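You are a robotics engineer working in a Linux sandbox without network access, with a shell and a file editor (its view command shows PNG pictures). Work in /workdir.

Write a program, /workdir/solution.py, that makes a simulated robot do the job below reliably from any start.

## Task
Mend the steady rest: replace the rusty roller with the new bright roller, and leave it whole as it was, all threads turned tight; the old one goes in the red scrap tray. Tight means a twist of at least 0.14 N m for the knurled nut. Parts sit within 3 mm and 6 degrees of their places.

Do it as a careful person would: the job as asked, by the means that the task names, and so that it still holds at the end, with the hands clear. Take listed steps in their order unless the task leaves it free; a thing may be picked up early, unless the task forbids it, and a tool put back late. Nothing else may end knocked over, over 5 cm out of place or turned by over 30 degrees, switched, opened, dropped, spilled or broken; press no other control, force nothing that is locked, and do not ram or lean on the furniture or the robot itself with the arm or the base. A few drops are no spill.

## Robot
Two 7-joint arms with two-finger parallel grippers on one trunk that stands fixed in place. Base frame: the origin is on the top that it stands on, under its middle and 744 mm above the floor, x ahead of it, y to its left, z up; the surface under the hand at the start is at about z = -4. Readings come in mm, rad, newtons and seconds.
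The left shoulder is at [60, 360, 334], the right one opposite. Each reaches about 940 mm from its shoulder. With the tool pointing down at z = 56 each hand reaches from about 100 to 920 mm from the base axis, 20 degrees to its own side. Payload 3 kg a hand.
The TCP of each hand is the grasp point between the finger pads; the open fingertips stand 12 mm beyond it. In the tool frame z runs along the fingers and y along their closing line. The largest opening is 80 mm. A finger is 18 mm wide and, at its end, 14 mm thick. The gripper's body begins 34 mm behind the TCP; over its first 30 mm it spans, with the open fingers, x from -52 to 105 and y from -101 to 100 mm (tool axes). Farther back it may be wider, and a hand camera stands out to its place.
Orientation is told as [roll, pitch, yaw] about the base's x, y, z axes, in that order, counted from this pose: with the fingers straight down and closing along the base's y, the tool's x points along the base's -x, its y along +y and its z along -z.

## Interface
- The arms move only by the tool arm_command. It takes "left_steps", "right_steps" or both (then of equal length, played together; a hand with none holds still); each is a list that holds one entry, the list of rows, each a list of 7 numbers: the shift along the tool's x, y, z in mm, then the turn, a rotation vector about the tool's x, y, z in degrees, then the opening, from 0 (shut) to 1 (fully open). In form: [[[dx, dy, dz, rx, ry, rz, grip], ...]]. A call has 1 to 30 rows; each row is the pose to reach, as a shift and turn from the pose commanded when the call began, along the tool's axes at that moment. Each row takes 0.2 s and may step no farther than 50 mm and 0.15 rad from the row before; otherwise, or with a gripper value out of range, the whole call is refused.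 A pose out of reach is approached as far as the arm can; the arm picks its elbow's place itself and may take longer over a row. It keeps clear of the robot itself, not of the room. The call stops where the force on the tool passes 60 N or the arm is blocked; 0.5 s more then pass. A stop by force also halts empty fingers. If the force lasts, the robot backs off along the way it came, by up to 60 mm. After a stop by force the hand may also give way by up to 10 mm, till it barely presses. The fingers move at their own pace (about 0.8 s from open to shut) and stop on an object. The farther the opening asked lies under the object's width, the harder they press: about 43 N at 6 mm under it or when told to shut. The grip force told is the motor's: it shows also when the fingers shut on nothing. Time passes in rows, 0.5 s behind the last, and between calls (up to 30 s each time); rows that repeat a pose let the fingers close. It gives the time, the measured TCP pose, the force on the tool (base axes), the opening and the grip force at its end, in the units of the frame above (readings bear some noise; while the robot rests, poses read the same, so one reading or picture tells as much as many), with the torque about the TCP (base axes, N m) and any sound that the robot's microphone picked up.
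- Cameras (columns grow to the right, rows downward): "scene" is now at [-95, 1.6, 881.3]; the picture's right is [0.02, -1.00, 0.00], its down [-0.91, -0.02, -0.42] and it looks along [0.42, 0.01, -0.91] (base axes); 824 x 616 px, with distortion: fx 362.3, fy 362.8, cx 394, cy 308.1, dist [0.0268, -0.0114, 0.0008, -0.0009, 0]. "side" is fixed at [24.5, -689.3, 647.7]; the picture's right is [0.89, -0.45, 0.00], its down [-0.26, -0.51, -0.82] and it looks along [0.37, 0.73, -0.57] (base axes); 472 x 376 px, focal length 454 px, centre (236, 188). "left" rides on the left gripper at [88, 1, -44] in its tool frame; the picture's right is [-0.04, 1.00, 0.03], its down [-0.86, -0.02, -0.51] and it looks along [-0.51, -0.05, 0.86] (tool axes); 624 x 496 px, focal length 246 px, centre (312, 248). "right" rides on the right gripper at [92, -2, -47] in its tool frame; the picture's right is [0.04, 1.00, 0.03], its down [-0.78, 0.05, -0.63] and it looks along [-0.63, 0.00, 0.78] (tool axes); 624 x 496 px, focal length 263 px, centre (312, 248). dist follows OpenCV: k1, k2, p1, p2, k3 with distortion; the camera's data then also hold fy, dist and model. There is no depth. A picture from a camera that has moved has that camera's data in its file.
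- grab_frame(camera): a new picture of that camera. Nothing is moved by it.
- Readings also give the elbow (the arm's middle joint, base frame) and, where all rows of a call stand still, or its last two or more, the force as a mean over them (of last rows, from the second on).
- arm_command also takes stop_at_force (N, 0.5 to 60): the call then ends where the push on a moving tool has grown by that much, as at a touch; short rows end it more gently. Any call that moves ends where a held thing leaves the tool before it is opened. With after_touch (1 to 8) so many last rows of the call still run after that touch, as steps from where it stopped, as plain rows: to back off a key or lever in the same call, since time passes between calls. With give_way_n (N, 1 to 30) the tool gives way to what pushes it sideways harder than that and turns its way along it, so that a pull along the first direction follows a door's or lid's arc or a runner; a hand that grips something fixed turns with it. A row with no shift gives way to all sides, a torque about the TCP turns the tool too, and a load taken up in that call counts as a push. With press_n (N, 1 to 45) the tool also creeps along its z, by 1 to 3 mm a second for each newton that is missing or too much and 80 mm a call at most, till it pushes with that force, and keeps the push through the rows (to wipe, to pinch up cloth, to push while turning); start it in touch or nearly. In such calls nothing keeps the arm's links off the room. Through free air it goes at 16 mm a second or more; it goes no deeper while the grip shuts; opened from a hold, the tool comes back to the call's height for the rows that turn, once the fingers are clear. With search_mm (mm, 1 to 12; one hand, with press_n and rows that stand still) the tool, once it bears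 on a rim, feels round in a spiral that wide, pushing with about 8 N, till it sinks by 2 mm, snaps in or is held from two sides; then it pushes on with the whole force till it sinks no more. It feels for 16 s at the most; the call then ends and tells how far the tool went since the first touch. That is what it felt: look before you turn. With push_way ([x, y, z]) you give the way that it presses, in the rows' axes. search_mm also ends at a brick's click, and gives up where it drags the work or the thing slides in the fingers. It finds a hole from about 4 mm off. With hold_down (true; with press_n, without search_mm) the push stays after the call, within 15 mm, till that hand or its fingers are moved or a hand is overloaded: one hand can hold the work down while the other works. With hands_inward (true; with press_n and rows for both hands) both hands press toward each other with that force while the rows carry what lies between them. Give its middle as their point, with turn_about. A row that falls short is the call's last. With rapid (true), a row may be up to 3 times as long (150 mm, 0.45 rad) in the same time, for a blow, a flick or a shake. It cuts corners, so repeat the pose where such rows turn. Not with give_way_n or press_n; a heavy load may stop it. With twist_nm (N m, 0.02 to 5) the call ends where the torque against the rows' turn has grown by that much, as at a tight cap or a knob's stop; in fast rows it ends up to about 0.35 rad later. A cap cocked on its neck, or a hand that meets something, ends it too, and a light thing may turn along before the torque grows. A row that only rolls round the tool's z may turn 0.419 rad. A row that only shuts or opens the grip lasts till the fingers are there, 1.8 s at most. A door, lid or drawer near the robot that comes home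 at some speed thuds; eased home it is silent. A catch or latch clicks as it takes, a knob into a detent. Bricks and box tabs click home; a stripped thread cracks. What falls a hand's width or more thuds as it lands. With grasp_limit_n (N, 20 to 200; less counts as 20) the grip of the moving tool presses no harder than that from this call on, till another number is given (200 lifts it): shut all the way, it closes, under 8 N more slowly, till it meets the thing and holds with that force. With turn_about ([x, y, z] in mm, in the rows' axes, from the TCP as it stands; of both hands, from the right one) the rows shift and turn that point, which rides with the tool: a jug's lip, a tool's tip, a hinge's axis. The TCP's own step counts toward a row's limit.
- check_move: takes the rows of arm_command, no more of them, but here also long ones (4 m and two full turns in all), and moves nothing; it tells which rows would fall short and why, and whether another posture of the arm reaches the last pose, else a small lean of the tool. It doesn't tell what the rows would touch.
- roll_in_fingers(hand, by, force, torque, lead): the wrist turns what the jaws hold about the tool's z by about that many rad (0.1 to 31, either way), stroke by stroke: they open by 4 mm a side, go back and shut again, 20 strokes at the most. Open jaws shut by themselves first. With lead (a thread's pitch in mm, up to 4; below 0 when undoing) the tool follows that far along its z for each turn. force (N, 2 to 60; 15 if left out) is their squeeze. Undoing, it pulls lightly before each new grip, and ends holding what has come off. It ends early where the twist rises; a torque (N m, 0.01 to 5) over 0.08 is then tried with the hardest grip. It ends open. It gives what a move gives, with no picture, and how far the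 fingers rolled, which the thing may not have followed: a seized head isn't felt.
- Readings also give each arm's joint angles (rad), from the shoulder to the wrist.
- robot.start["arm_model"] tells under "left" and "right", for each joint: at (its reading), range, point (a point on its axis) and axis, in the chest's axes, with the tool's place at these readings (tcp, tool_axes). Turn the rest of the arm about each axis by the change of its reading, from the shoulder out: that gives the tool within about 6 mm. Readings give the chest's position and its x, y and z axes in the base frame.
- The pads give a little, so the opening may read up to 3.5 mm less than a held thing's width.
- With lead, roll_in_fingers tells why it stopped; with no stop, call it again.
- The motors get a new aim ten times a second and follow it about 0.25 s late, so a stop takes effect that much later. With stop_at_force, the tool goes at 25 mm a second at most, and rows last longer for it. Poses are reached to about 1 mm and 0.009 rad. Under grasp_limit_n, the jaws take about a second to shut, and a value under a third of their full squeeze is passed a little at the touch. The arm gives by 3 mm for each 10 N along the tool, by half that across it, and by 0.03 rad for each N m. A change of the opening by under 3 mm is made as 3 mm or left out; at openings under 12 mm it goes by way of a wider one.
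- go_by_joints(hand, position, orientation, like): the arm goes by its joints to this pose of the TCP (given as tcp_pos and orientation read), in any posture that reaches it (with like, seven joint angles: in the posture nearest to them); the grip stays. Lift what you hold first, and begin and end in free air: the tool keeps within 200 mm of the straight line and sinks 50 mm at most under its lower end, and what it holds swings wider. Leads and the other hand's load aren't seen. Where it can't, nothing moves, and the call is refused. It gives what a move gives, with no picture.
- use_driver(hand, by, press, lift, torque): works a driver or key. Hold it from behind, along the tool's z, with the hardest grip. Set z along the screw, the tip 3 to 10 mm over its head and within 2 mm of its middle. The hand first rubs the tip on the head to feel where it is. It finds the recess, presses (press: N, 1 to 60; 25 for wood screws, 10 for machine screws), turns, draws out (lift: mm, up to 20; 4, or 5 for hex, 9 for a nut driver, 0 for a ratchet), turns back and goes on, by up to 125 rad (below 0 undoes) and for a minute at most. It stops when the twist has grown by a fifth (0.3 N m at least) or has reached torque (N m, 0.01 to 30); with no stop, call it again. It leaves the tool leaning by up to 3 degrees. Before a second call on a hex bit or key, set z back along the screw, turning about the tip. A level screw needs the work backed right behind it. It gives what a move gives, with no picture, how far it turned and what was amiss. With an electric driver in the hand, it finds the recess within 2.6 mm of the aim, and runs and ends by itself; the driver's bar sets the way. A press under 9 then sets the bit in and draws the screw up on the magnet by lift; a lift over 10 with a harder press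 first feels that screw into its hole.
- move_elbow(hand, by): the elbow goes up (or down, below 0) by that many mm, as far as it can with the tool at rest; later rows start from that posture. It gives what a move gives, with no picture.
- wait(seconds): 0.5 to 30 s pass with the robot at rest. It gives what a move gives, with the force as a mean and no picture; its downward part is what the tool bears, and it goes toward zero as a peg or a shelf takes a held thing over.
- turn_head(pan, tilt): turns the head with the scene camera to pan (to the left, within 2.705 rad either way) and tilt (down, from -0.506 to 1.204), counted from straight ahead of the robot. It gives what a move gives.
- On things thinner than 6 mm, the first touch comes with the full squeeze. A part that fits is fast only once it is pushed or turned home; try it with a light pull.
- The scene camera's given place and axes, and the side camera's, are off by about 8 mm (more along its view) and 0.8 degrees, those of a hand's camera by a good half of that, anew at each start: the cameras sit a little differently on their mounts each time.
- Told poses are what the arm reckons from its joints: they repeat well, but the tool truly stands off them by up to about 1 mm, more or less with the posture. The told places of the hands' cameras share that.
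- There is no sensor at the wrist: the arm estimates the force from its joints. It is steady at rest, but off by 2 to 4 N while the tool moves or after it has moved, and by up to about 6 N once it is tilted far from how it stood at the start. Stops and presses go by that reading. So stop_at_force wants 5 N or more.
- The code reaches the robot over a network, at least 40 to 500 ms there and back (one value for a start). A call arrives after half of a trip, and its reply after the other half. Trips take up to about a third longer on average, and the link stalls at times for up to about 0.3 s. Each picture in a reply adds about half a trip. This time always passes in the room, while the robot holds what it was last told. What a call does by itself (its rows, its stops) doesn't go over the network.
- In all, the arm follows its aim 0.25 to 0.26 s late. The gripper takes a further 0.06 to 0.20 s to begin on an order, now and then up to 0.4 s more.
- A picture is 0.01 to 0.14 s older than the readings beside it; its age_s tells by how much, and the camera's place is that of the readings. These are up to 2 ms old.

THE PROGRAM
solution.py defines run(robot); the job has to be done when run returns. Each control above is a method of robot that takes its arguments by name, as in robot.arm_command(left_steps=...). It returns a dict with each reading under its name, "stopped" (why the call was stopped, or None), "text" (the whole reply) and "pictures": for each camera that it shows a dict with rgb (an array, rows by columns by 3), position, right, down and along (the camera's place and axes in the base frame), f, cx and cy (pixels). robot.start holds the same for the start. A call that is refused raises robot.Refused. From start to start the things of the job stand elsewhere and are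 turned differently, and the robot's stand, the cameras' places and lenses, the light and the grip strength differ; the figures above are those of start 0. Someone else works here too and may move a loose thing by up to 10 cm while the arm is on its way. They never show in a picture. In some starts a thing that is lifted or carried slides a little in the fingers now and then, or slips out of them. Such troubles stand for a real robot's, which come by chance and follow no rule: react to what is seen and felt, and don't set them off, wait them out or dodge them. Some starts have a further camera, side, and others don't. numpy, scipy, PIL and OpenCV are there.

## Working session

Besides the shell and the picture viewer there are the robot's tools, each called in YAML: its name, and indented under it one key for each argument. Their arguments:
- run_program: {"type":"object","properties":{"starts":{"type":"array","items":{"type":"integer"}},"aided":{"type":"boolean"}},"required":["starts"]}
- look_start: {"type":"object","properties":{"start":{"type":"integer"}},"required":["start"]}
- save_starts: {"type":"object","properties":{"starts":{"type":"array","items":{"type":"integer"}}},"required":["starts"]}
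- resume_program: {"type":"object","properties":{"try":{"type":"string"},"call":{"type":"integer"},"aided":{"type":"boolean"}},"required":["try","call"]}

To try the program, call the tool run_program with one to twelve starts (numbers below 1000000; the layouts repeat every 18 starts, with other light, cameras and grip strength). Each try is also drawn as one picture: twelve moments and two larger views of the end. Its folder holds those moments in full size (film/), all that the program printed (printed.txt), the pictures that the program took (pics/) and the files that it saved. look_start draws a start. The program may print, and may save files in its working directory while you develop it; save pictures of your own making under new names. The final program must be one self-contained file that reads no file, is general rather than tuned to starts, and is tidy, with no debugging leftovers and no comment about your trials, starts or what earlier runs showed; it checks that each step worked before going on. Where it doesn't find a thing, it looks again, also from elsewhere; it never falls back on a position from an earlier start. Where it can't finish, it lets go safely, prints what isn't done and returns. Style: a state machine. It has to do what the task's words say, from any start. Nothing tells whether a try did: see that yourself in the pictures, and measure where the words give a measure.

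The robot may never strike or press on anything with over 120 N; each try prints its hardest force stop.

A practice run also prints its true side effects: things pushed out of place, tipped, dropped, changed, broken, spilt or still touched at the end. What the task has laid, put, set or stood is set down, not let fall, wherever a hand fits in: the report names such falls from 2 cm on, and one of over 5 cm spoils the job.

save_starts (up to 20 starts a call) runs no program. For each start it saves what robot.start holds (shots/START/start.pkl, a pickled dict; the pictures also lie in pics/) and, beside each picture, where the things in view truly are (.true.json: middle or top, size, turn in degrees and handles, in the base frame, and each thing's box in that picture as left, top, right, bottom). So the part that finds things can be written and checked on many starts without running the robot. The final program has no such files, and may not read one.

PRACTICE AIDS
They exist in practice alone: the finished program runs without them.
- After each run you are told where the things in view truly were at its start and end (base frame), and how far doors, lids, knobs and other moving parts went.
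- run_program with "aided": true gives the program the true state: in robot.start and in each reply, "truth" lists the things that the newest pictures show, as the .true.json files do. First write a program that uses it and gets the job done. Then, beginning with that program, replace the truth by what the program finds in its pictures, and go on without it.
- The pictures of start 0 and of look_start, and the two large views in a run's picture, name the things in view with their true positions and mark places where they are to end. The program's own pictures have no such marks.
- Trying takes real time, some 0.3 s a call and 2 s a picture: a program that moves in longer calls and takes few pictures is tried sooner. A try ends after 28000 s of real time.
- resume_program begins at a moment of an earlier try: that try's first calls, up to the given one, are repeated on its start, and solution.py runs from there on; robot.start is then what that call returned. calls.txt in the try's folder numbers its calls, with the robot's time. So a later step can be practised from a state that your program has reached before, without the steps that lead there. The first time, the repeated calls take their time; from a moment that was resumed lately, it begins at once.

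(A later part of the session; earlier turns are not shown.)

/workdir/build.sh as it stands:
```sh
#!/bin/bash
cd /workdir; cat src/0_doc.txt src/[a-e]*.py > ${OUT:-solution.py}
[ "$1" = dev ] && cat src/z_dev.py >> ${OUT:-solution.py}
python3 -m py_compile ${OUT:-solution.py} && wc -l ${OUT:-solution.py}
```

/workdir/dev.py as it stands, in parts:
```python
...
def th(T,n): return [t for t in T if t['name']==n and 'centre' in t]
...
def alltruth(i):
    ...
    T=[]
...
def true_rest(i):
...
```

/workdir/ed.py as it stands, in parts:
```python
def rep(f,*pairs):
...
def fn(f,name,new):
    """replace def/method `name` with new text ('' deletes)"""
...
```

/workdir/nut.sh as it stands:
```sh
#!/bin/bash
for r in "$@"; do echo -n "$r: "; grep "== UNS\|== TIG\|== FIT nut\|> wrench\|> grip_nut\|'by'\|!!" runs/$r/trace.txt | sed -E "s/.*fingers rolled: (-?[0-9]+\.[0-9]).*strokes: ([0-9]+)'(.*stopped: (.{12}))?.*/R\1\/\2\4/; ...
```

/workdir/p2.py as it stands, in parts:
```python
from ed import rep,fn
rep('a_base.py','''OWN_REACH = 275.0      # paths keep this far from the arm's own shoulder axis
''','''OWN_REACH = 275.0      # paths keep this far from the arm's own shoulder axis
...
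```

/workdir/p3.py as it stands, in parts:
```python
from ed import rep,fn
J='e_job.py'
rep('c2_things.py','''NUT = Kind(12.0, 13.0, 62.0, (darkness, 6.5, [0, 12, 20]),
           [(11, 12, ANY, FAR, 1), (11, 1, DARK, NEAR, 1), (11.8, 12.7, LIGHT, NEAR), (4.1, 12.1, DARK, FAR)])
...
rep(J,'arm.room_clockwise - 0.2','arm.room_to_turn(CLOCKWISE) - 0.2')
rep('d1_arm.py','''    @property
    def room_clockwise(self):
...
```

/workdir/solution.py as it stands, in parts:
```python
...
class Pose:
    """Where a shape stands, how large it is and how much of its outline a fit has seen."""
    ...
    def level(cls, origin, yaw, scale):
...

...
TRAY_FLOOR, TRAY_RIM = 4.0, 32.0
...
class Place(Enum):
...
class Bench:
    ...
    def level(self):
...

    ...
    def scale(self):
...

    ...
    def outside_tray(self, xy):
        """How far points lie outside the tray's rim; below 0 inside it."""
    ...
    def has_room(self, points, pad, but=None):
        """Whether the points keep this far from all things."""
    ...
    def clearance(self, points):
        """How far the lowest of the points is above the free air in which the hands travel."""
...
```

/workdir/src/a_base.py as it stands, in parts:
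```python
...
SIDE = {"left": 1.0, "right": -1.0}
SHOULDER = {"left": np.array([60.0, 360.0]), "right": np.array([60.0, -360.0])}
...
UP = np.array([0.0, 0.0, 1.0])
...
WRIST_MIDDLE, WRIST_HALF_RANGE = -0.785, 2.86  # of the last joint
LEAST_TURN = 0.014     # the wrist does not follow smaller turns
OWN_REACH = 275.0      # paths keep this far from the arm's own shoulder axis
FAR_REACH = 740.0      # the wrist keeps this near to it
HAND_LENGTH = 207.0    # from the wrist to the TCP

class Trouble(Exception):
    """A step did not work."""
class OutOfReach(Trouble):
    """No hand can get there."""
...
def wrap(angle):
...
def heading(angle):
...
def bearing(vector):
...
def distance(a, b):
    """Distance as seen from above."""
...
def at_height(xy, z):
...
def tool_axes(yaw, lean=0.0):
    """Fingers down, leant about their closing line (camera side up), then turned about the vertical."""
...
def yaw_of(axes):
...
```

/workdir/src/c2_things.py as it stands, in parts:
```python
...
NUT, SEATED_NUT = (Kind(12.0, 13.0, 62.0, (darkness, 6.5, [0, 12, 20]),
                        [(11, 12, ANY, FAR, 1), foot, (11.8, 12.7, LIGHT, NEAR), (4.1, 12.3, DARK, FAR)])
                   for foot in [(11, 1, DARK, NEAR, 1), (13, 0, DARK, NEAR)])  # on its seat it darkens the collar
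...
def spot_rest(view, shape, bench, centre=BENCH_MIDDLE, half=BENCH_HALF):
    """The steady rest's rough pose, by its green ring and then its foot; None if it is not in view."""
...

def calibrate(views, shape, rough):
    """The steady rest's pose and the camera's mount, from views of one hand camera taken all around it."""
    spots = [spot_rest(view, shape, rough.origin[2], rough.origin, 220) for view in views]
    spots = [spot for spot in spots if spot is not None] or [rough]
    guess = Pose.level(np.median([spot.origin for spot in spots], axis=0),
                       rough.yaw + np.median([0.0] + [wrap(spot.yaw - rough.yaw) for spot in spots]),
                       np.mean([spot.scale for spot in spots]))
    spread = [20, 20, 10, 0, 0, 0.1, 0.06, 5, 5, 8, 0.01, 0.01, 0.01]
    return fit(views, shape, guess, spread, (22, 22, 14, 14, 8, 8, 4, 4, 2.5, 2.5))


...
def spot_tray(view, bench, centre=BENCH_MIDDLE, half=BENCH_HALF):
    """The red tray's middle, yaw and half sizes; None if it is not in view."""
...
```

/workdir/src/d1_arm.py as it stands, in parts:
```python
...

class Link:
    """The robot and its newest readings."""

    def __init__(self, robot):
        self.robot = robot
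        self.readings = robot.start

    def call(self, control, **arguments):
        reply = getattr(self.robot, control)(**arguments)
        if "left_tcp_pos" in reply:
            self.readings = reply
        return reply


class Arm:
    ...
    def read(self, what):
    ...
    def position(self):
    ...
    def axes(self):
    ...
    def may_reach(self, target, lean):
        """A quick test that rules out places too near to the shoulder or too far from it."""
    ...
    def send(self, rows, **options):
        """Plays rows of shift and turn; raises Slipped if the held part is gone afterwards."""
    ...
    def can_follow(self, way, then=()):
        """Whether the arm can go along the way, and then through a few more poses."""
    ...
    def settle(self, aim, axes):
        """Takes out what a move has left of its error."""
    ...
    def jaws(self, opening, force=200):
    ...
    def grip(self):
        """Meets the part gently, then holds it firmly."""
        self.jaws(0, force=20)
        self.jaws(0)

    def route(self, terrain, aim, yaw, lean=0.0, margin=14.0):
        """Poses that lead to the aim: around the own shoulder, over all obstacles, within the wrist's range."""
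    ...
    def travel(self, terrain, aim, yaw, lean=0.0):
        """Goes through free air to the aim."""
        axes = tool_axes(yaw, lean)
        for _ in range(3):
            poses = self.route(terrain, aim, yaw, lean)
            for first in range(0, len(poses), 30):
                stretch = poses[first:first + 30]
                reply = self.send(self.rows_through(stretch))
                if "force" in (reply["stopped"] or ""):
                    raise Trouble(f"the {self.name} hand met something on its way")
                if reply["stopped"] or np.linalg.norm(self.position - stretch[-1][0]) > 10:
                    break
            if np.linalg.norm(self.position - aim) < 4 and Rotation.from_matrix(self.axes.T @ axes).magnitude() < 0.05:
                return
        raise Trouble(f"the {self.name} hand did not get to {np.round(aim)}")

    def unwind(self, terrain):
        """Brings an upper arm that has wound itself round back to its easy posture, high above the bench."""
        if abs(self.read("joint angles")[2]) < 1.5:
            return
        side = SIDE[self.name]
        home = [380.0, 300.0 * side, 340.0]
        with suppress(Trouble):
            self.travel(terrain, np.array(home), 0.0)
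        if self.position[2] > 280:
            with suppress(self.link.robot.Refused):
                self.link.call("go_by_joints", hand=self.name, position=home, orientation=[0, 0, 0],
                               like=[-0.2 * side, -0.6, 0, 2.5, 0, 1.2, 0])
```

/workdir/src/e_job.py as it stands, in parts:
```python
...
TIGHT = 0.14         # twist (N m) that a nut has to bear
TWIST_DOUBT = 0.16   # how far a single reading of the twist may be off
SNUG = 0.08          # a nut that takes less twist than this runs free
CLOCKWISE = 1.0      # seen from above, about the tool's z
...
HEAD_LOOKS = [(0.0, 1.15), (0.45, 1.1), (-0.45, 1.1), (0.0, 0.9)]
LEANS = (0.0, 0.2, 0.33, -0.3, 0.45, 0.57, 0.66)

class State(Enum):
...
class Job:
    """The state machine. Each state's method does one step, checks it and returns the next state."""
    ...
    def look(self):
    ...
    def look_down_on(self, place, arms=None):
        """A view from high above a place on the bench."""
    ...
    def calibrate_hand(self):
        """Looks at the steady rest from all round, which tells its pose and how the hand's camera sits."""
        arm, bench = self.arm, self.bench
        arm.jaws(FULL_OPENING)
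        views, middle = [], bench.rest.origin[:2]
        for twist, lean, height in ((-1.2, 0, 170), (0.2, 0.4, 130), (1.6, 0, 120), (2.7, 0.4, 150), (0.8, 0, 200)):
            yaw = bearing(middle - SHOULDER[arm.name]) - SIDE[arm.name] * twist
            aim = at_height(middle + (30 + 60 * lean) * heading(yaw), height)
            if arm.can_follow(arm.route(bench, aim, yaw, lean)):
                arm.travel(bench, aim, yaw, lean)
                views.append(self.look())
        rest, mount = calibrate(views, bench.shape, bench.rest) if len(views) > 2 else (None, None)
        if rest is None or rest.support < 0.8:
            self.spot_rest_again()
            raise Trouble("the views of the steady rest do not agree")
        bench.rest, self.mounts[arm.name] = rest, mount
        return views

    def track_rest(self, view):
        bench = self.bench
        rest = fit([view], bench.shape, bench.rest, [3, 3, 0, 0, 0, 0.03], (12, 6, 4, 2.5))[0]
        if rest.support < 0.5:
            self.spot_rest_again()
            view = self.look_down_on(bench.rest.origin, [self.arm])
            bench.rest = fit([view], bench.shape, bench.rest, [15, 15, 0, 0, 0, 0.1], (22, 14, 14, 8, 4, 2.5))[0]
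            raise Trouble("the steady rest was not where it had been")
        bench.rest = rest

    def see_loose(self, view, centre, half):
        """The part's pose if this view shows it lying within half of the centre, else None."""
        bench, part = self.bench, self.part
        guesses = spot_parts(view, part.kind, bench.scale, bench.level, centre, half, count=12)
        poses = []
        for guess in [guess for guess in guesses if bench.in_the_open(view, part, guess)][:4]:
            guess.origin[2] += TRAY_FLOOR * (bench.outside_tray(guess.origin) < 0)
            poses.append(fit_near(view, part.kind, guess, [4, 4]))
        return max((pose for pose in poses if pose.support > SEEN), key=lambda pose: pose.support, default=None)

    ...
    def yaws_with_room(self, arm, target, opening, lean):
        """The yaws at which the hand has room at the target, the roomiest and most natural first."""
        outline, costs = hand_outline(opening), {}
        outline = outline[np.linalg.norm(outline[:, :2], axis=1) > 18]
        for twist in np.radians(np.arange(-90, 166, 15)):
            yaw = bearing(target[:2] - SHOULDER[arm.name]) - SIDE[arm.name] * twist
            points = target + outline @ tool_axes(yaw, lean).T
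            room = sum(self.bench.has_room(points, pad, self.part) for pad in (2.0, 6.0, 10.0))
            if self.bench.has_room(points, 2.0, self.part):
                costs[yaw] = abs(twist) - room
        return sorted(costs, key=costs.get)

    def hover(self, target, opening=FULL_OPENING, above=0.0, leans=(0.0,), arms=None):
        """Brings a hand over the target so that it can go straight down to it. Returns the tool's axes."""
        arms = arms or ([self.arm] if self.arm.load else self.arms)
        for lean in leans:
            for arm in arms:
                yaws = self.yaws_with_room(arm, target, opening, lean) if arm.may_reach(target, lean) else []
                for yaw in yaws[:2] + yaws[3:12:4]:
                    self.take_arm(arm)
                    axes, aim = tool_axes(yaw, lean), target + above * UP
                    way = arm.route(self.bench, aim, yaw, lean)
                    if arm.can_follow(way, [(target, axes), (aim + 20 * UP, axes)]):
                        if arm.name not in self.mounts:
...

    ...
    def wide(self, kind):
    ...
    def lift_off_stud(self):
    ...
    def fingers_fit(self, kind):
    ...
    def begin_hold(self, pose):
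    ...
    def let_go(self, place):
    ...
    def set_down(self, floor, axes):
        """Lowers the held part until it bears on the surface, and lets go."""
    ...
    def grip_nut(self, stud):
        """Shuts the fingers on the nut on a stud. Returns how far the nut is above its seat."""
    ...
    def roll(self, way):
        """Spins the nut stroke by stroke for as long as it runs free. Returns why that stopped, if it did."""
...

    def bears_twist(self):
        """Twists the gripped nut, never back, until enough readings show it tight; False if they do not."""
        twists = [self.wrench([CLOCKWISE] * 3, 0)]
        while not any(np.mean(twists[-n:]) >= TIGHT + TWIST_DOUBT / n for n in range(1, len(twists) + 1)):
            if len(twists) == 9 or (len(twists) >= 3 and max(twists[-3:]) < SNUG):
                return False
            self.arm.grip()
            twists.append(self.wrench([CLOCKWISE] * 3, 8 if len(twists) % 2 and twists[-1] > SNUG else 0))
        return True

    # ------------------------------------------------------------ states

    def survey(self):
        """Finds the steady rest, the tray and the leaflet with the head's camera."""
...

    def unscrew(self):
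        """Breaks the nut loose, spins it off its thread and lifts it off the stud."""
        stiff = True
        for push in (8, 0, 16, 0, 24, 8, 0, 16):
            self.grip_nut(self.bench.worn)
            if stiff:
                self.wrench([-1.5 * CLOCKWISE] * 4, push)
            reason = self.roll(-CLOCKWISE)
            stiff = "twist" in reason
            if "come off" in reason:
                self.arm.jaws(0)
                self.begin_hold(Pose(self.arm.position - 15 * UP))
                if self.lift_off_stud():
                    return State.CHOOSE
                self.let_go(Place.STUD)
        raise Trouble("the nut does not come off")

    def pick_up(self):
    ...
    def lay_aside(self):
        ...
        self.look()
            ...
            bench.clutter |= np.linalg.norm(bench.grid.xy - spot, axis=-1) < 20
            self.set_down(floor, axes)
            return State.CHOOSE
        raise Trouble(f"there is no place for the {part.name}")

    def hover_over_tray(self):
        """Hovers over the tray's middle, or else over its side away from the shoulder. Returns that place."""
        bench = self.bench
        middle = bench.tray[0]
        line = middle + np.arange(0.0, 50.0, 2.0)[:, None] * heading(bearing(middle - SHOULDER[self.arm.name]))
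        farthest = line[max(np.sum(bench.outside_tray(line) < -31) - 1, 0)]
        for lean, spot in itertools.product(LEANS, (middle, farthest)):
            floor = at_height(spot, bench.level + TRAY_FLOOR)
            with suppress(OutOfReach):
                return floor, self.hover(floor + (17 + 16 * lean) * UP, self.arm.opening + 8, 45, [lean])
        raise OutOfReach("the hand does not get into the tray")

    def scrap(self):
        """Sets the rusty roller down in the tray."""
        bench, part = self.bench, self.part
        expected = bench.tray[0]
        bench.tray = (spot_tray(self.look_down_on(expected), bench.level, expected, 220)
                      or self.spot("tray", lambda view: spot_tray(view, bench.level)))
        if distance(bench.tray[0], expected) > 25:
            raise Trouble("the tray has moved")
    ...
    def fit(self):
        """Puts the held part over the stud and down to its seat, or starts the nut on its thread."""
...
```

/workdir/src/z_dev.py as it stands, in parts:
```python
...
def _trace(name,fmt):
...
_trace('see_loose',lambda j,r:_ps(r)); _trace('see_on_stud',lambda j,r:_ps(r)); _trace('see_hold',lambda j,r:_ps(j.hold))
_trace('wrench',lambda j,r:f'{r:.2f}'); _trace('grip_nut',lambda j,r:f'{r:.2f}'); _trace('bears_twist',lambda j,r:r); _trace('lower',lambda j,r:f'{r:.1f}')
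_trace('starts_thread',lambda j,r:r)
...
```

View /workdir/my/m.png

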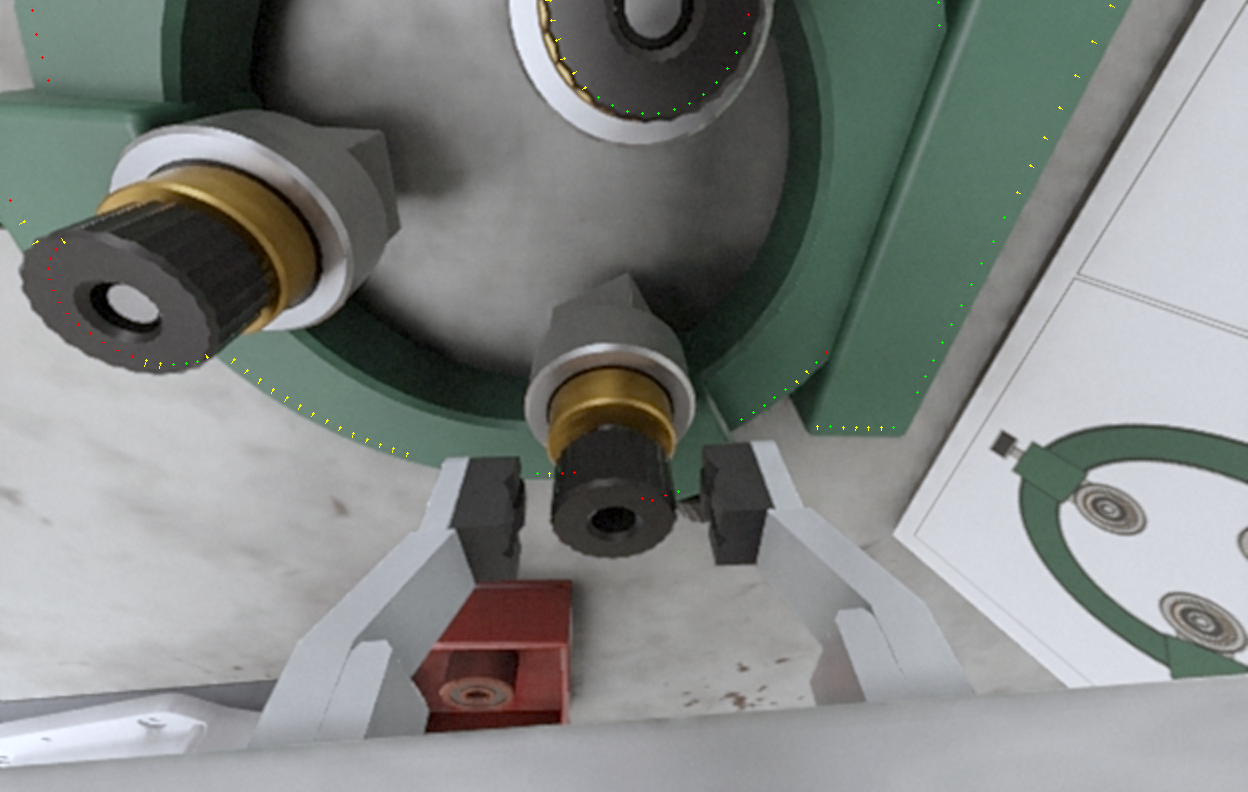

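```bash
cd /workdir
cat > p4.py <<'E'
from ed import rep,fn
J='e_job.py'
fn('d1_arm.py','may_reach','''
    def reach_to_spare(self, target, axes):
        """Roughly how far the wrist stays from being too near to the shoulder or too far from it."""
        away = distance(target - HAND_LENGTH * axes[:, 2], SHOULDER[self.name])
        return min(away - WRIST_REACH[0], WRIST_REACH[1] - away)
''')
rep('a_base.py','''FAR_REACH = 740.0      # the wrist keeps this near to it
''','''WRIST_REACH = (245.0, 740.0)
''')
rep('d1_arm.py','[2]) < 1.5','[2]) < 1.2')
fn('c2_things.py','calibrate','''
def calibrate(views, shape, rough, sized):
    """The steady rest's pose and the camera's mount, from views of one hand camera taken all around it.

    sized tells that the rough pose's scale is already measured.
    """
    spots = [spot_rest(view, shape, rough.origin[2], rough.origin, 220) for view in views]
    spots = [spot for spot in spots if spot is not None] or [rough]
    guess = Pose.level(np.median([spot.origin for spot in spots], axis=0),
                       rough.yaw + np.median([0.0] + [wrap(spot.yaw - rough.yaw) for spot in spots]),
                       rough.scale if sized else np.mean([spot.scale for spot in spots]))
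    spread = [20, 20, 10, 0, 0, 0.1, 0 if sized else 0.06, 5, 5, 8, 0.01, 0.01, 0.01]
    return fit(views, shape, guess, spread, (22, 22, 14, 14, 8, 8, 4, 4, 2.5, 2.5))
''')
rep(J,'calibrate(views, bench.shape, bench.rest) if','calibrate(views, bench.shape, bench.rest, bool(self.mounts)) if',
'[3, 3, 0, 0, 0, 0.03]','[3, 3, 0.4, 0, 0, 0.03]',
'0.57, 0.66)','0.57, 0.66, 0.77)',
'self.yaws_with_room(arm, target, opening, lean) if arm.may_reach(target, lean) else []','self.yaws_with_room(arm, target, opening, lean)',
'''            points = target + outline @ tool_axes(yaw, lean).T
            room = sum(self.bench.has_room(points, pad, self.part) for pad in (2.0, 6.0, 10.0))
            if self.bench.has_room(points, 2.0, self.part):
                costs[yaw] = abs(twist) - room
''','''            axes = tool_axes(yaw, lean)
            points, spare = target + outline @ axes.T, arm.reach_to_spare(target, axes)
            if spare > 0 and self.bench.has_room(points, 2.0, self.part):
                room = sum(self.bench.has_room(points, pad, self.part) for pad in (6.0, 10.0))
                costs[yaw] = abs(twist) - room - 0.03 * min(spare, 40)
''')
fn(J,'wrench','''
    def break_loose(self, push):
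        """Undoes the first, stiff part of the nut's turn. Returns whether the steady rest turned along instead."""
        self.grip_nut(self.bench.worn)
        yaw = self.bench.rest.yaw
        rows = [[0, 0, 0, 0, 0, -CLOCKWISE * max(angle, 0)] for angle in range(-5, 16)]
        self.arm.send(rows, **({"press_n": push} if push else {}))
        self.track_rest(self.look())
        return abs(wrap(self.bench.rest.yaw - yaw)) > 0.07

    def try_twist(self, push):
        """Twists the nut on by a few degrees and lets go. Returns the twist that fell off then."""
        arm, place = self.arm, self.arm.position
        options = {"press_n": push, "hold_down": True} if push else {}
        arm.grip()
        if push:
            arm.send([np.zeros(6)] * 6, **options)
        slack = arm.twist
        for _ in range(3):
            if arm.twist - slack < TIGHT + TWIST_DOUBT and self.fingers_fit(NUT):
                arm.send([[0, 0, 0, 0, 0, 1.2 * CLOCKWISE]] * 3, **options)
        loaded = arm.twist
        arm.jaws(self.wide(NUT))
        twist = loaded - arm.twist
        arm.settle(at_height(arm.position, place[2]), arm.axes)
        return twist
''')
rep('d1_arm.py','''        self.jaws(0, force=20)
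        self.jaws(0)
''','''        if self.asked_opening > 0:
            self.jaws(0, force=20)
            self.jaws(0)
''')
fn(J,'bears_twist','''
    def bears_twist(self):
        """Twists the nut on, never back, until enough readings show it tight; False if it runs free."""
        twists = []
        for push in (0,) * 8 + (8, 0, 0, 16, 0, 0, 0):
            twists.append(self.try_twist(push))
            if any(np.mean(twists[-n:]) >= TIGHT + TWIST_DOUBT / n for n in range(1, len(twists) + 1)):
                return True
            if len(twists) >= 4 and max(twists[-3:]) < SNUG / 2:
                break
        return False
''')
fn(J,'unscrew','''
    def unscrew(self):
        """Breaks the nut loose, spins it off its thread and lifts it off the stud."""
        push = 8  # keeps the steady rest from turning on the bench, but takes from the fingers' hold
        for _ in range(10):
            self.grip_nut(self.bench.worn)
            reason = self.roll(-CLOCKWISE)
            if "twist" in reason:
                push = min(push + 12, 40) if self.break_loose(push) else 0
            elif "come off" in reason:
                self.arm.jaws(0)
                self.begin_hold(Pose(self.arm.position - 15 * UP))
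                if self.lift_off_stud():
                    return State.CHOOSE
                self.let_go(Place.STUD)
        raise Trouble("the nut does not come off")
''')
fn(J,'hover_over_tray','''
    def hover_over_tray(self):
        """Looks at the tray and hovers over its middle, or else over another place in it. Returns that place."""
        bench = self.bench
        expected = bench.tray[0]
        bench.tray = (spot_tray(self.look_down_on(expected), bench.level, expected, 220)
                      or self.spot("tray", lambda view: spot_tray(view, bench.level)))
        middle = bench.tray[0]
        if distance(middle, expected) > 25:
            raise Trouble("the tray has moved")
        shoulder = min(SHOULDER.values(), key=lambda axis: distance(axis, middle))
        line = middle + np.arange(0.0, 50.0, 2.0)[:, None] * heading(bearing(middle - shoulder))
        farthest = line[max(np.sum(bench.outside_tray(line) < -31) - 1, 0)]
        for lean, spot in itertools.product(LEANS, (middle, farthest)):
            floor = at_height(spot, bench.level + TRAY_FLOOR)
            with suppress(OutOfReach):
                return floor, self.hover(floor + (17 + 16 * abs(lean)) * UP, self.arm.opening + 8, 45, [lean])
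        raise OutOfReach("the hand does not get into the tray")
''')
rep(J,'''        bench, part = self.bench, self.part
        expected = bench.tray[0]
        bench.tray = (spot_tray(self.look_down_on(expected), bench.level, expected, 220)
                      or self.spot("tray", lambda view: spot_tray(view, bench.level)))
        if distance(bench.tray[0], expected) > 25:
            raise Trouble("the tray has moved")
        try:''','''        try:''','''        self.set_down(floor, axes)
        part.place = Place.LOST''','''        self.set_down(floor, axes)
        self.part.place = Place.LOST''')
rep('z_dev.py',"_trace('wrench',","_trace('break_loose',lambda j,r:r); _trace('try_twist',")
E
python3 p4.py; sed -i 's/> wrench/> try_twist/g; s/\\|!!"/\\|!!\\|> break_l"/' nut.sh; ./build.sh; python3 - <<'E'
from dev import *
for i in range(18):
    T=alltruth(i); r=min(th(T,'bright roller'),key=lambda t:t['centre'][2])['centre']; t=th(T,'red scrap tray'); print(i,np.round(r[:2]),round(distance(r,SHOULDER['left'])),np.round(t[0]['centre'][:2]) if t else '',true_rest(i)[:2].round())
E
cat >> solution.py <<'E'

def run(robot):
    j=Job(robot); j.survey(); j.part=j.bench.new
    for d in (115,135,160):
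      for ang in (-135,-105,-75,-45,-15,15,45):
        T=at_height(SHOULDER['left']+d*heading(np.radians(ang)),18.); n=0; ok=None
        for lean in LEANS:
            for a in j.arms:
                ys=j.yaws_with_room(a,T,54,lean)
                for yaw in ys[:2]+ys[3:12:4]:
                    if ok: break
                    ax=tool_axes(yaw,lean); n+=1
                    if a.can_follow(a.route(j.bench,T+60*UP,yaw,lean),[(T,ax),(T+80*UP,ax)]): ok=(a.name,lean,round(np.degrees((bearing(T[:2]-SHOULDER[a.name])-yaw)*SIDE[a.name])))
        print(d,ang,T[:2].round(),n,ok)
E
```

```text
1461 solution.py
0 [481. 302.] 425 [ 257. -222.] [328.  43.]
1 [323. 262.] 281 [ 315. -237.] [355.  55.]
2 [164. 143.] 241 [ 218. -314.] [257.   1.]
3 [204. 204.] 212 [ 240. -250.] [279.  43.]
4 [246. 221.] 232 [ 268. -287.] [297.  33.]
5 [307. 334.] 248 [ 287. -189.] [333.  59.]
6 [239. 341.] 180 [ 254. -186.] [285.  95.]
7 [217. 288.] 173 [ 247. -251.] [270.  -6.]
8 [242. 254.] 211 [ 275. -334.] [343. -53.]
9 [325. 327.] 267 [ 266. -247.] [330.  34.]
10 [316. 185.] 310 [ 336. -257.] [359.  21.]
11 [310. 258.] 270 [ 193. -190.] [235.  79.]
12 [225. 316.] 171 [ 309. -194.] [342. 101.]
13 [318. 342.] 259 [ 267. -247.] [346.  43.]
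14 [203. 221.] 199 [ 340. -264.] [368.  51.]
15 [ 53. 208.] 152 [ 301. -198.] [317.  58.]
16 [191. 210.] 199 [ 246. -253.] [284.  17.]
17 [310. 418.] 257 [ 239. -108.] [261. 146.]
```

run_program:
  starts: [8]
  aided: true

```text
start 8: the program ran to its end; ended at 360 s after 744 calls; force stops 0; side effects: none; picture: runs/020_start8/film.png
truly, at the start (base frame, mm): bright roller middle [298.0, -60.0, 41.0], turned -82.0 degrees; thrust collar middle [298.0, -60.0, 55.0], turned -82.0 degrees; bright roller middle [242.0, 254.0, 9.0], turned -112.0 degrees; thrust collar middle [371.0, -89.0, 55.0], turned -82.0 degrees; bright roller middle [359.0, -11.0, 41.0], turned -82.0 degrees; thrust collar middle [359.0, -11.0, 55.0], turned -82.0 degrees; knurled nut middle [298.0, -60.0, 66.0], turned -82.0 degrees; knurled nut middle [371.0, -89.0, 66.0], turned -82.0 degrees; knurled nut middle [359.0, -11.0, 66.0], turned -82.0 degrees; rusty roller middle [371.0, -89.0, 41.0], turned -82.0 degrees; red scrap tray top [275.0, -334.0, 4.0], turned -97.0 degrees; leaflet middle [596.0, -71.0, 130.0], turned -90.0 degrees; red scrap tray middle [275.0, -334.0, 16.0], turned -97.0 degrees; oilstone middle [661.0, -539.0, 10.0], turned -118.0 degrees; steady rest middle [340.0, -54.0, 35.0], turned -82.0 degrees; marker pen middle [640.0, 379.0, 9.0], turned -13.0 degrees
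truly, at the end (base frame, mm): bright roller middle [298.0, -60.0, 41.0], turned -82.0 degrees; thrust collar middle [298.0, -60.0, 55.0], turned -82.0 degrees; bright roller middle [242.0, 254.0, 9.0], turned -112.0 degrees; thrust collar middle [371.0, -89.0, 55.0], turned -82.0 degrees; bright roller middle [359.0, -11.0, 41.0], turned -82.0 degrees; thrust collar middle [359.0, -11.0, 55.0], turned -82.0 degrees; knurled nut middle [298.0, -60.0, 66.0], turned -82.0 degrees; knurled nut middle [371.0, -89.0, 66.0], turned -82.0 degrees; knurled nut middle [359.0, -11.0, 66.0], turned -82.0 degrees; rusty roller middle [371.0, -89.0, 41.0], turned -82.0 degrees; red scrap tray top [275.0, -334.0, 4.0], turned -97.0 degrees; red scrap tray middle [275.0, -334.0, 16.0], turned -97.0 degrees
115 -135 [-21. 279.] 42 None
115 -105 [ 30. 249.] 43 None
115 -75 [ 90. 249.] 43 None
115 -45 [141. 279.] 42 None
115 -15 [171. 330.] 36 None
115 15 [171. 390.] 25 None
115 45 [141. 441.] 11 None
135 -135 [-35. 265.] 46 None
135 -105 [ 25. 230.] 47 None
135 -75 [ 95. 230.] 47 None
135 -45 [155. 265.] 46 None
135 -15 [190. 325.] 36 ('right', 0.77, -90)
135 15 [190. 395.] 26 ('left', 0.77, 0)
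135 45 [155. 455.] 12 ('left', 0.77, 0)
160 -135 [-53. 247.] 53 None
160 -105 [ 19. 205.] 53 None
160 -75 [101. 205.] 53 None
160 -45 [173. 247.] 32 ('right', 0.57, -90)
160 -15 [215. 319.] 26 ('right', 0.57, -90)
160 15 [215. 401.] 15 ('left', 0.57, 0)
160 45 [173. 473.] 4 ('left', 0.57, 0)
```

```bash
cd /workdir && sed -n '/^def run(robot):$/,$p' solution.py | tail -n +3 > probe1.txt; cat > p5.py <<'E'
from ed import rep,fn
rep('a_base.py','''OWN_REACH = 275.0      # paths keep this far from the arm's own shoulder axis
''','')
rep('d1_arm.py','''class Link:''','''def clear_of_robot(place):
    """The place, moved ahead as far as a hand needs to turn freely beside the trunk and the arms' feet."""
    beside = min(abs(place[1] - axis[1]) for axis in SHOULDER.values())
    return np.array([max(place[0], 190.0, SHOULDER["left"][0] + np.sqrt(max(285 ** 2 - beside ** 2, 0))), place[1]])


def between(a, b, step):
    """Points from a, which is left out, to b."""
    return np.linspace(a, b, int(np.ceil(np.linalg.norm(b - a) / step)) + 1)[1:]


class Link:''')
fn('d1_arm.py','route','''
    def ground_track(self, aim, yaw, lean):
        """Places and tool axes that lead to the aim, ahead of the robot and within the wrist's range."""
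        start, axes = self.position[:2], self.axes
        shoulder, start_yaw = SHOULDER[self.name], yaw_of(axes)
        swing = wrap(bearing(aim - shoulder) - bearing(start - shoulder))
        to_middle = swing + SIDE[self.name] * (WRIST_MIDDLE - self.read("joint angles")[6])
        turn = to_middle + wrap(yaw - start_yaw - to_middle)
        start_tilt = Rotation.from_matrix(tool_axes(start_yaw).T @ axes).as_rotvec()
        end_tilt = np.array([0.0, lean, 0.0])
        first, last = clear_of_robot(start), clear_of_robot(aim)
        count = int(max(distance(first, last) / 15, (abs(turn) + np.linalg.norm(end_tilt - start_tilt)) / 0.13)) + 2
        track = [(place, axes) for place in between(first, start, 15)[::-1]]
        for t in np.linspace(0, 1, count):
            tilt = Rotation.from_rotvec((1 - t) * start_tilt + t * end_tilt).as_matrix()
            track.append((clear_of_robot((1 - t) * first + t * last), tool_axes(start_yaw + t * turn) @ tilt))
        return track + [(place, tool_axes(yaw, lean)) for place in between(last, aim, 15)]

    def route(self, terrain, aim, yaw, lean=0.0, margin=14.0):
        """Poses that lead to the aim over all obstacles."""
        start, outline = self.position, self.outline()
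        track = self.ground_track(aim[:2], yaw, lean)
        floors = [margin - terrain.clearance(at_height(place, 0.0) + outline @ axes.T) for place, axes in track]
        heights = np.maximum(ndimage.maximum_filter1d(floors, 3), np.linspace(start[2], aim[2], len(track)))
        heights = np.minimum(np.maximum.accumulate(heights), np.maximum.accumulate(heights[::-1])[::-1])
        poses = [(start, track[0][1])]
        for (place, axes), height in zip(track + track[-1:], [*heights, aim[2]]):
            corner = at_height(place, height)
            poses += [(point, axes) for point in [*between(poses[-1][0], corner, 17)[:-1], corner]]
        return poses[1:]
''')
E
python3 p5.py; ./build.sh; sed 's/(115,135,160)/(135,160,190)/' probe1.txt >> solution.py
```

```text
1471 solution.py
```

run_program:
  starts: [8]
  aided: true

```text
start 8: the program ran to its end; ended at 286 s after 580 calls; force stops 0; side effects: none; picture: runs/021_start8/film.png
truly, at the start (base frame, mm): bright roller middle [298.0, -60.0, 41.0], turned -82.0 degrees; thrust collar middle [298.0, -60.0, 55.0], turned -82.0 degrees; bright roller middle [242.0, 254.0, 9.0], turned -112.0 degrees; thrust collar middle [371.0, -89.0, 55.0], turned -82.0 degrees; bright roller middle [359.0, -11.0, 41.0], turned -82.0 degrees; thrust collar middle [359.0, -11.0, 55.0], turned -82.0 degrees; knurled nut middle [298.0, -60.0, 66.0], turned -82.0 degrees; knurled nut middle [371.0, -89.0, 66.0], turned -82.0 degrees; knurled nut middle [359.0, -11.0, 66.0], turned -82.0 degrees; rusty roller middle [371.0, -89.0, 41.0], turned -82.0 degrees; red scrap tray top [275.0, -334.0, 4.0], turned -97.0 degrees; leaflet middle [596.0, -71.0, 130.0], turned -90.0 degrees; red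 scrap tray middle [275.0, -334.0, 16.0], turned -97.0 degrees; oilstone middle [661.0, -539.0, 10.0], turned -118.0 degrees; steady rest middle [340.0, -54.0, 35.0], turned -82.0 degrees; marker pen middle [640.0, 379.0, 9.0], turned -13.0 degrees
truly, at the end (base frame, mm): bright roller middle [298.0, -60.0, 41.0], turned -82.0 degrees; thrust collar middle [298.0, -60.0, 55.0], turned -82.0 degrees; bright roller middle [242.0, 254.0, 9.0], turned -112.0 degrees; thrust collar middle [371.0, -89.0, 55.0], turned -82.0 degrees; bright roller middle [359.0, -11.0, 41.0], turned -82.0 degrees; thrust collar middle [359.0, -11.0, 55.0], turned -82.0 degrees; knurled nut middle [298.0, -60.0, 66.0], turned -82.0 degrees; knurled nut middle [371.0, -89.0, 66.0], turned -82.0 degrees; knurled nut middle [359.0, -11.0, 66.0], turned -82.0 degrees; rusty roller middle [371.0, -89.0, 41.0], turned -82.0 degrees; red scrap tray top [275.0, -334.0, 4.0], turned -97.0 degrees; red scrap tray middle [275.0, -334.0, 16.0], turned -97.0 degrees
135 -135 [-35. 265.] 46 None
135 -105 [ 25. 230.] 47 None
135 -75 [ 95. 230.] 47 None
135 -45 [155. 265.] 46 None
135 -15 [190. 325.] 40 None
135 15 [190. 395.] 26 ('left', 0.77, 0)
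135 45 [155. 455.] 12 ('left', 0.77, 0)
160 -135 [-53. 247.] 53 None
160 -105 [ 19. 205.] 33 ('left', 0.57, 0)
160 -75 [101. 205.] 33 ('left', 0.57, 0)
160 -45 [173. 247.] 32 ('right', 0.57, -90)
160 -15 [215. 319.] 26 ('right', 0.57, -90)
160 15 [215. 401.] 15 ('left', 0.57, 0)
160 45 [173. 473.] 4 ('left', 0.57, 0)
190 -135 [-74. 226.] 60 None
190 -105 [ 11. 176.] 30 ('left', 0.45, 0)
190 -75 [109. 176.] 16 ('left', 0.33, 0)
190 -45 [194. 226.] 1 ('right', 0.0, 0)
190 -15 [244. 311.] 3 ('right', 0.0, -30)
190 15 [244. 409.] 3 ('left', 0.33, 0)
190 45 [194. 494.] 1 ('left', 0.33, 0)
```

```bash
cd /workdir; ./build.sh; cat >> solution.py <<'E'

def run(robot):
    j=Job(robot); j.survey(); j.part=j.bench.new
    c=Link.call; last=[0]
    def k(self,control,**kw):
        r=c(self,control,**kw); last[0]=r['text']; return r
    Link.call=k
    for d,ang in ((135,-75),(135,-45),(135,-15)):
        T=at_height(SHOULDER['left']+d*heading(np.radians(ang)),18.)
        for a,lean,tw in ((j.arms[1],.77,0),(j.arms[1],.77,20),(j.arms[0],-.3,0),(j.arms[0],.66,-90),(j.arms[0],.66,-130),(j.arms[0],.66,180)):
            yaw=bearing(T[:2]-SHOULDER[a.name])-SIDE[a.name]*np.radians(tw); ax=tool_axes(yaw,lean)
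            ok=a.can_follow(a.route(j.bench,T+60*UP,yaw,lean),[(T,ax),(T+80*UP,ax)])
            print(ang,a.name,lean,tw,ok or [l for l in last[0].split('\n') if 'short' in l][0][22:190])
E
```

```text
1471 solution.py
```

run_program:
  starts: [8]
  aided: true

```text
start 8: the program ran to its end; ended at 29 s after 24 calls; force stops 0; side effects: none; picture: runs/022_start8/film.png
truly, at the start (base frame, mm): bright roller middle [298.0, -60.0, 41.0], turned -82.0 degrees; thrust collar middle [298.0, -60.0, 55.0], turned -82.0 degrees; bright roller middle [242.0, 254.0, 9.0], turned -112.0 degrees; thrust collar middle [371.0, -89.0, 55.0], turned -82.0 degrees; bright roller middle [359.0, -11.0, 41.0], turned -82.0 degrees; thrust collar middle [359.0, -11.0, 55.0], turned -82.0 degrees; knurled nut middle [298.0, -60.0, 66.0], turned -82.0 degrees; knurled nut middle [371.0, -89.0, 66.0], turned -82.0 degrees; knurled nut middle [359.0, -11.0, 66.0], turned -82.0 degrees; rusty roller middle [371.0, -89.0, 41.0], turned -82.0 degrees; red scrap tray top [275.0, -334.0, 4.0], turned -97.0 degrees; leaflet middle [596.0, -71.0, 130.0], turned -90.0 degrees; red scrap tray middle [275.0, -334.0, 16.0], turned -97.0 degrees; oilstone middle [661.0, -539.0, 10.0], turned -118.0 degrees; steady rest middle [340.0, -54.0, 35.0], turned -82.0 degrees; marker pen middle [640.0, 379.0, 9.0], turned -13.0 degrees
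truly, at the end (base frame, mm): bright roller middle [298.0, -60.0, 41.0], turned -82.0 degrees; thrust collar middle [298.0, -60.0, 55.0], turned -82.0 degrees; bright roller middle [242.0, 254.0, 9.0], turned -112.0 degrees; thrust collar middle [371.0, -89.0, 55.0], turned -82.0 degrees; bright roller middle [359.0, -11.0, 41.0], turned -82.0 degrees; thrust collar middle [359.0, -11.0, 55.0], turned -82.0 degrees; knurled nut middle [298.0, -60.0, 66.0], turned -82.0 degrees; knurled nut middle [371.0, -89.0, 66.0], turned -82.0 degrees; knurled nut middle [359.0, -11.0, 66.0], turned -82.0 degrees; rusty roller middle [371.0, -89.0, 41.0], turned -82.0 degrees; red scrap tray top [275.0, -334.0, 4.0], turned -97.0 degrees; red scrap tray middle [275.0, -334.0, 16.0], turned -97.0 degrees
 (row 27: the arm would meet the robot's body; short by 22.0 mm and 0.0 rad; no clear posture reaches the last pose from here)
-75 right 0.66 -130 short: row 22, 23, 24, 25, 26, 27, 28, 29, 30 (row 22: joint 1, 2, 7 at its end (1 is at the shoulder); short by 13.0 mm and 0.314 rad; no clear posture reaches the las
-75 right 0.66 180 short: row 29 (row 29: the arm would meet the robot's body; short by 41.0 mm and 0.0 rad; another posture of the arm reaches the last pose)
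-45 left 0.77 0 hort: row 29 (row 29: the arm would meet the robot's body; short by 35.0 mm and 0.0 rad; another posture of the arm reaches the last pose)
-45 left 0.77 20 hort: row 29 (row 29: the arm would meet the robot's body; short by 35.0 mm and 0.0 rad; another posture of the arm reaches the last pose)
-45 right -0.3 0 short: row 25, 27, 28, 29, 30 (row 25: the arm would meet the other arm; short by 44.0 mm and 0.0 rad; no clear posture reaches the last pose from here)
-45 right 0.66 -90 short: row 28, 29, 30 (row 28: the arm would meet the robot's body; short by 9.0 mm and 0.0 rad; no clear posture reaches the last pose from here; it does with the tool
-45 right 0.66 -130 short: row 23, 24, 25, 29 (row 23: joint 2, 7 at its end (1 is at the shoulder); short by 6.0 mm and 0.052 rad; another posture of the arm reaches the last pose)
-45 right 0.66 180 short: row 27, 28, 29, 30 (row 27: the arm would meet the robot's body; short by 21.0 mm and 0.0 rad; no clear posture reaches the last pose from here)
-15 left 0.77 0 hort: row 29 (row 29: the arm would meet the robot's body; short by 34.0 mm and 0.0 rad; another posture of the arm reaches the last pose)
-15 left 0.77 20 hort: row 29 (row 29: the arm would meet the robot's body; short by 35.0 mm and 0.0 rad; another posture of the arm reaches the last pose)
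-15 right -0.3 0 short: row 25, 26, 27, 28, 29, 30 (row 25: the arm would meet the other arm; short by 7.0 mm and 0.0 rad; no clear posture reaches the last pose from here)
-15 right 0.66 -90 short: row 29 (row 29: the arm would meet the robot's body; short by 41.0 mm and 0.0 rad; another posture of the arm reaches the last pose)
-15 right 0.66 -130 short: row 24, 25, 26, 28, 29, 30 (row 24: joint 2, 7 at its end (1 is at the shoulder); short by 27.0 mm and 0.593 rad; no clear posture reaches the last pose from her
-15 right 0.66 180 short: row 27, 28, 29, 30 (row 27: the arm would meet the robot's body; short by 45.0 mm and 0.0 rad; no clear posture reaches the last pose from here)
```

```bash
cd /workdir && ./build.sh dev
```

```text
1526 solution.py
```

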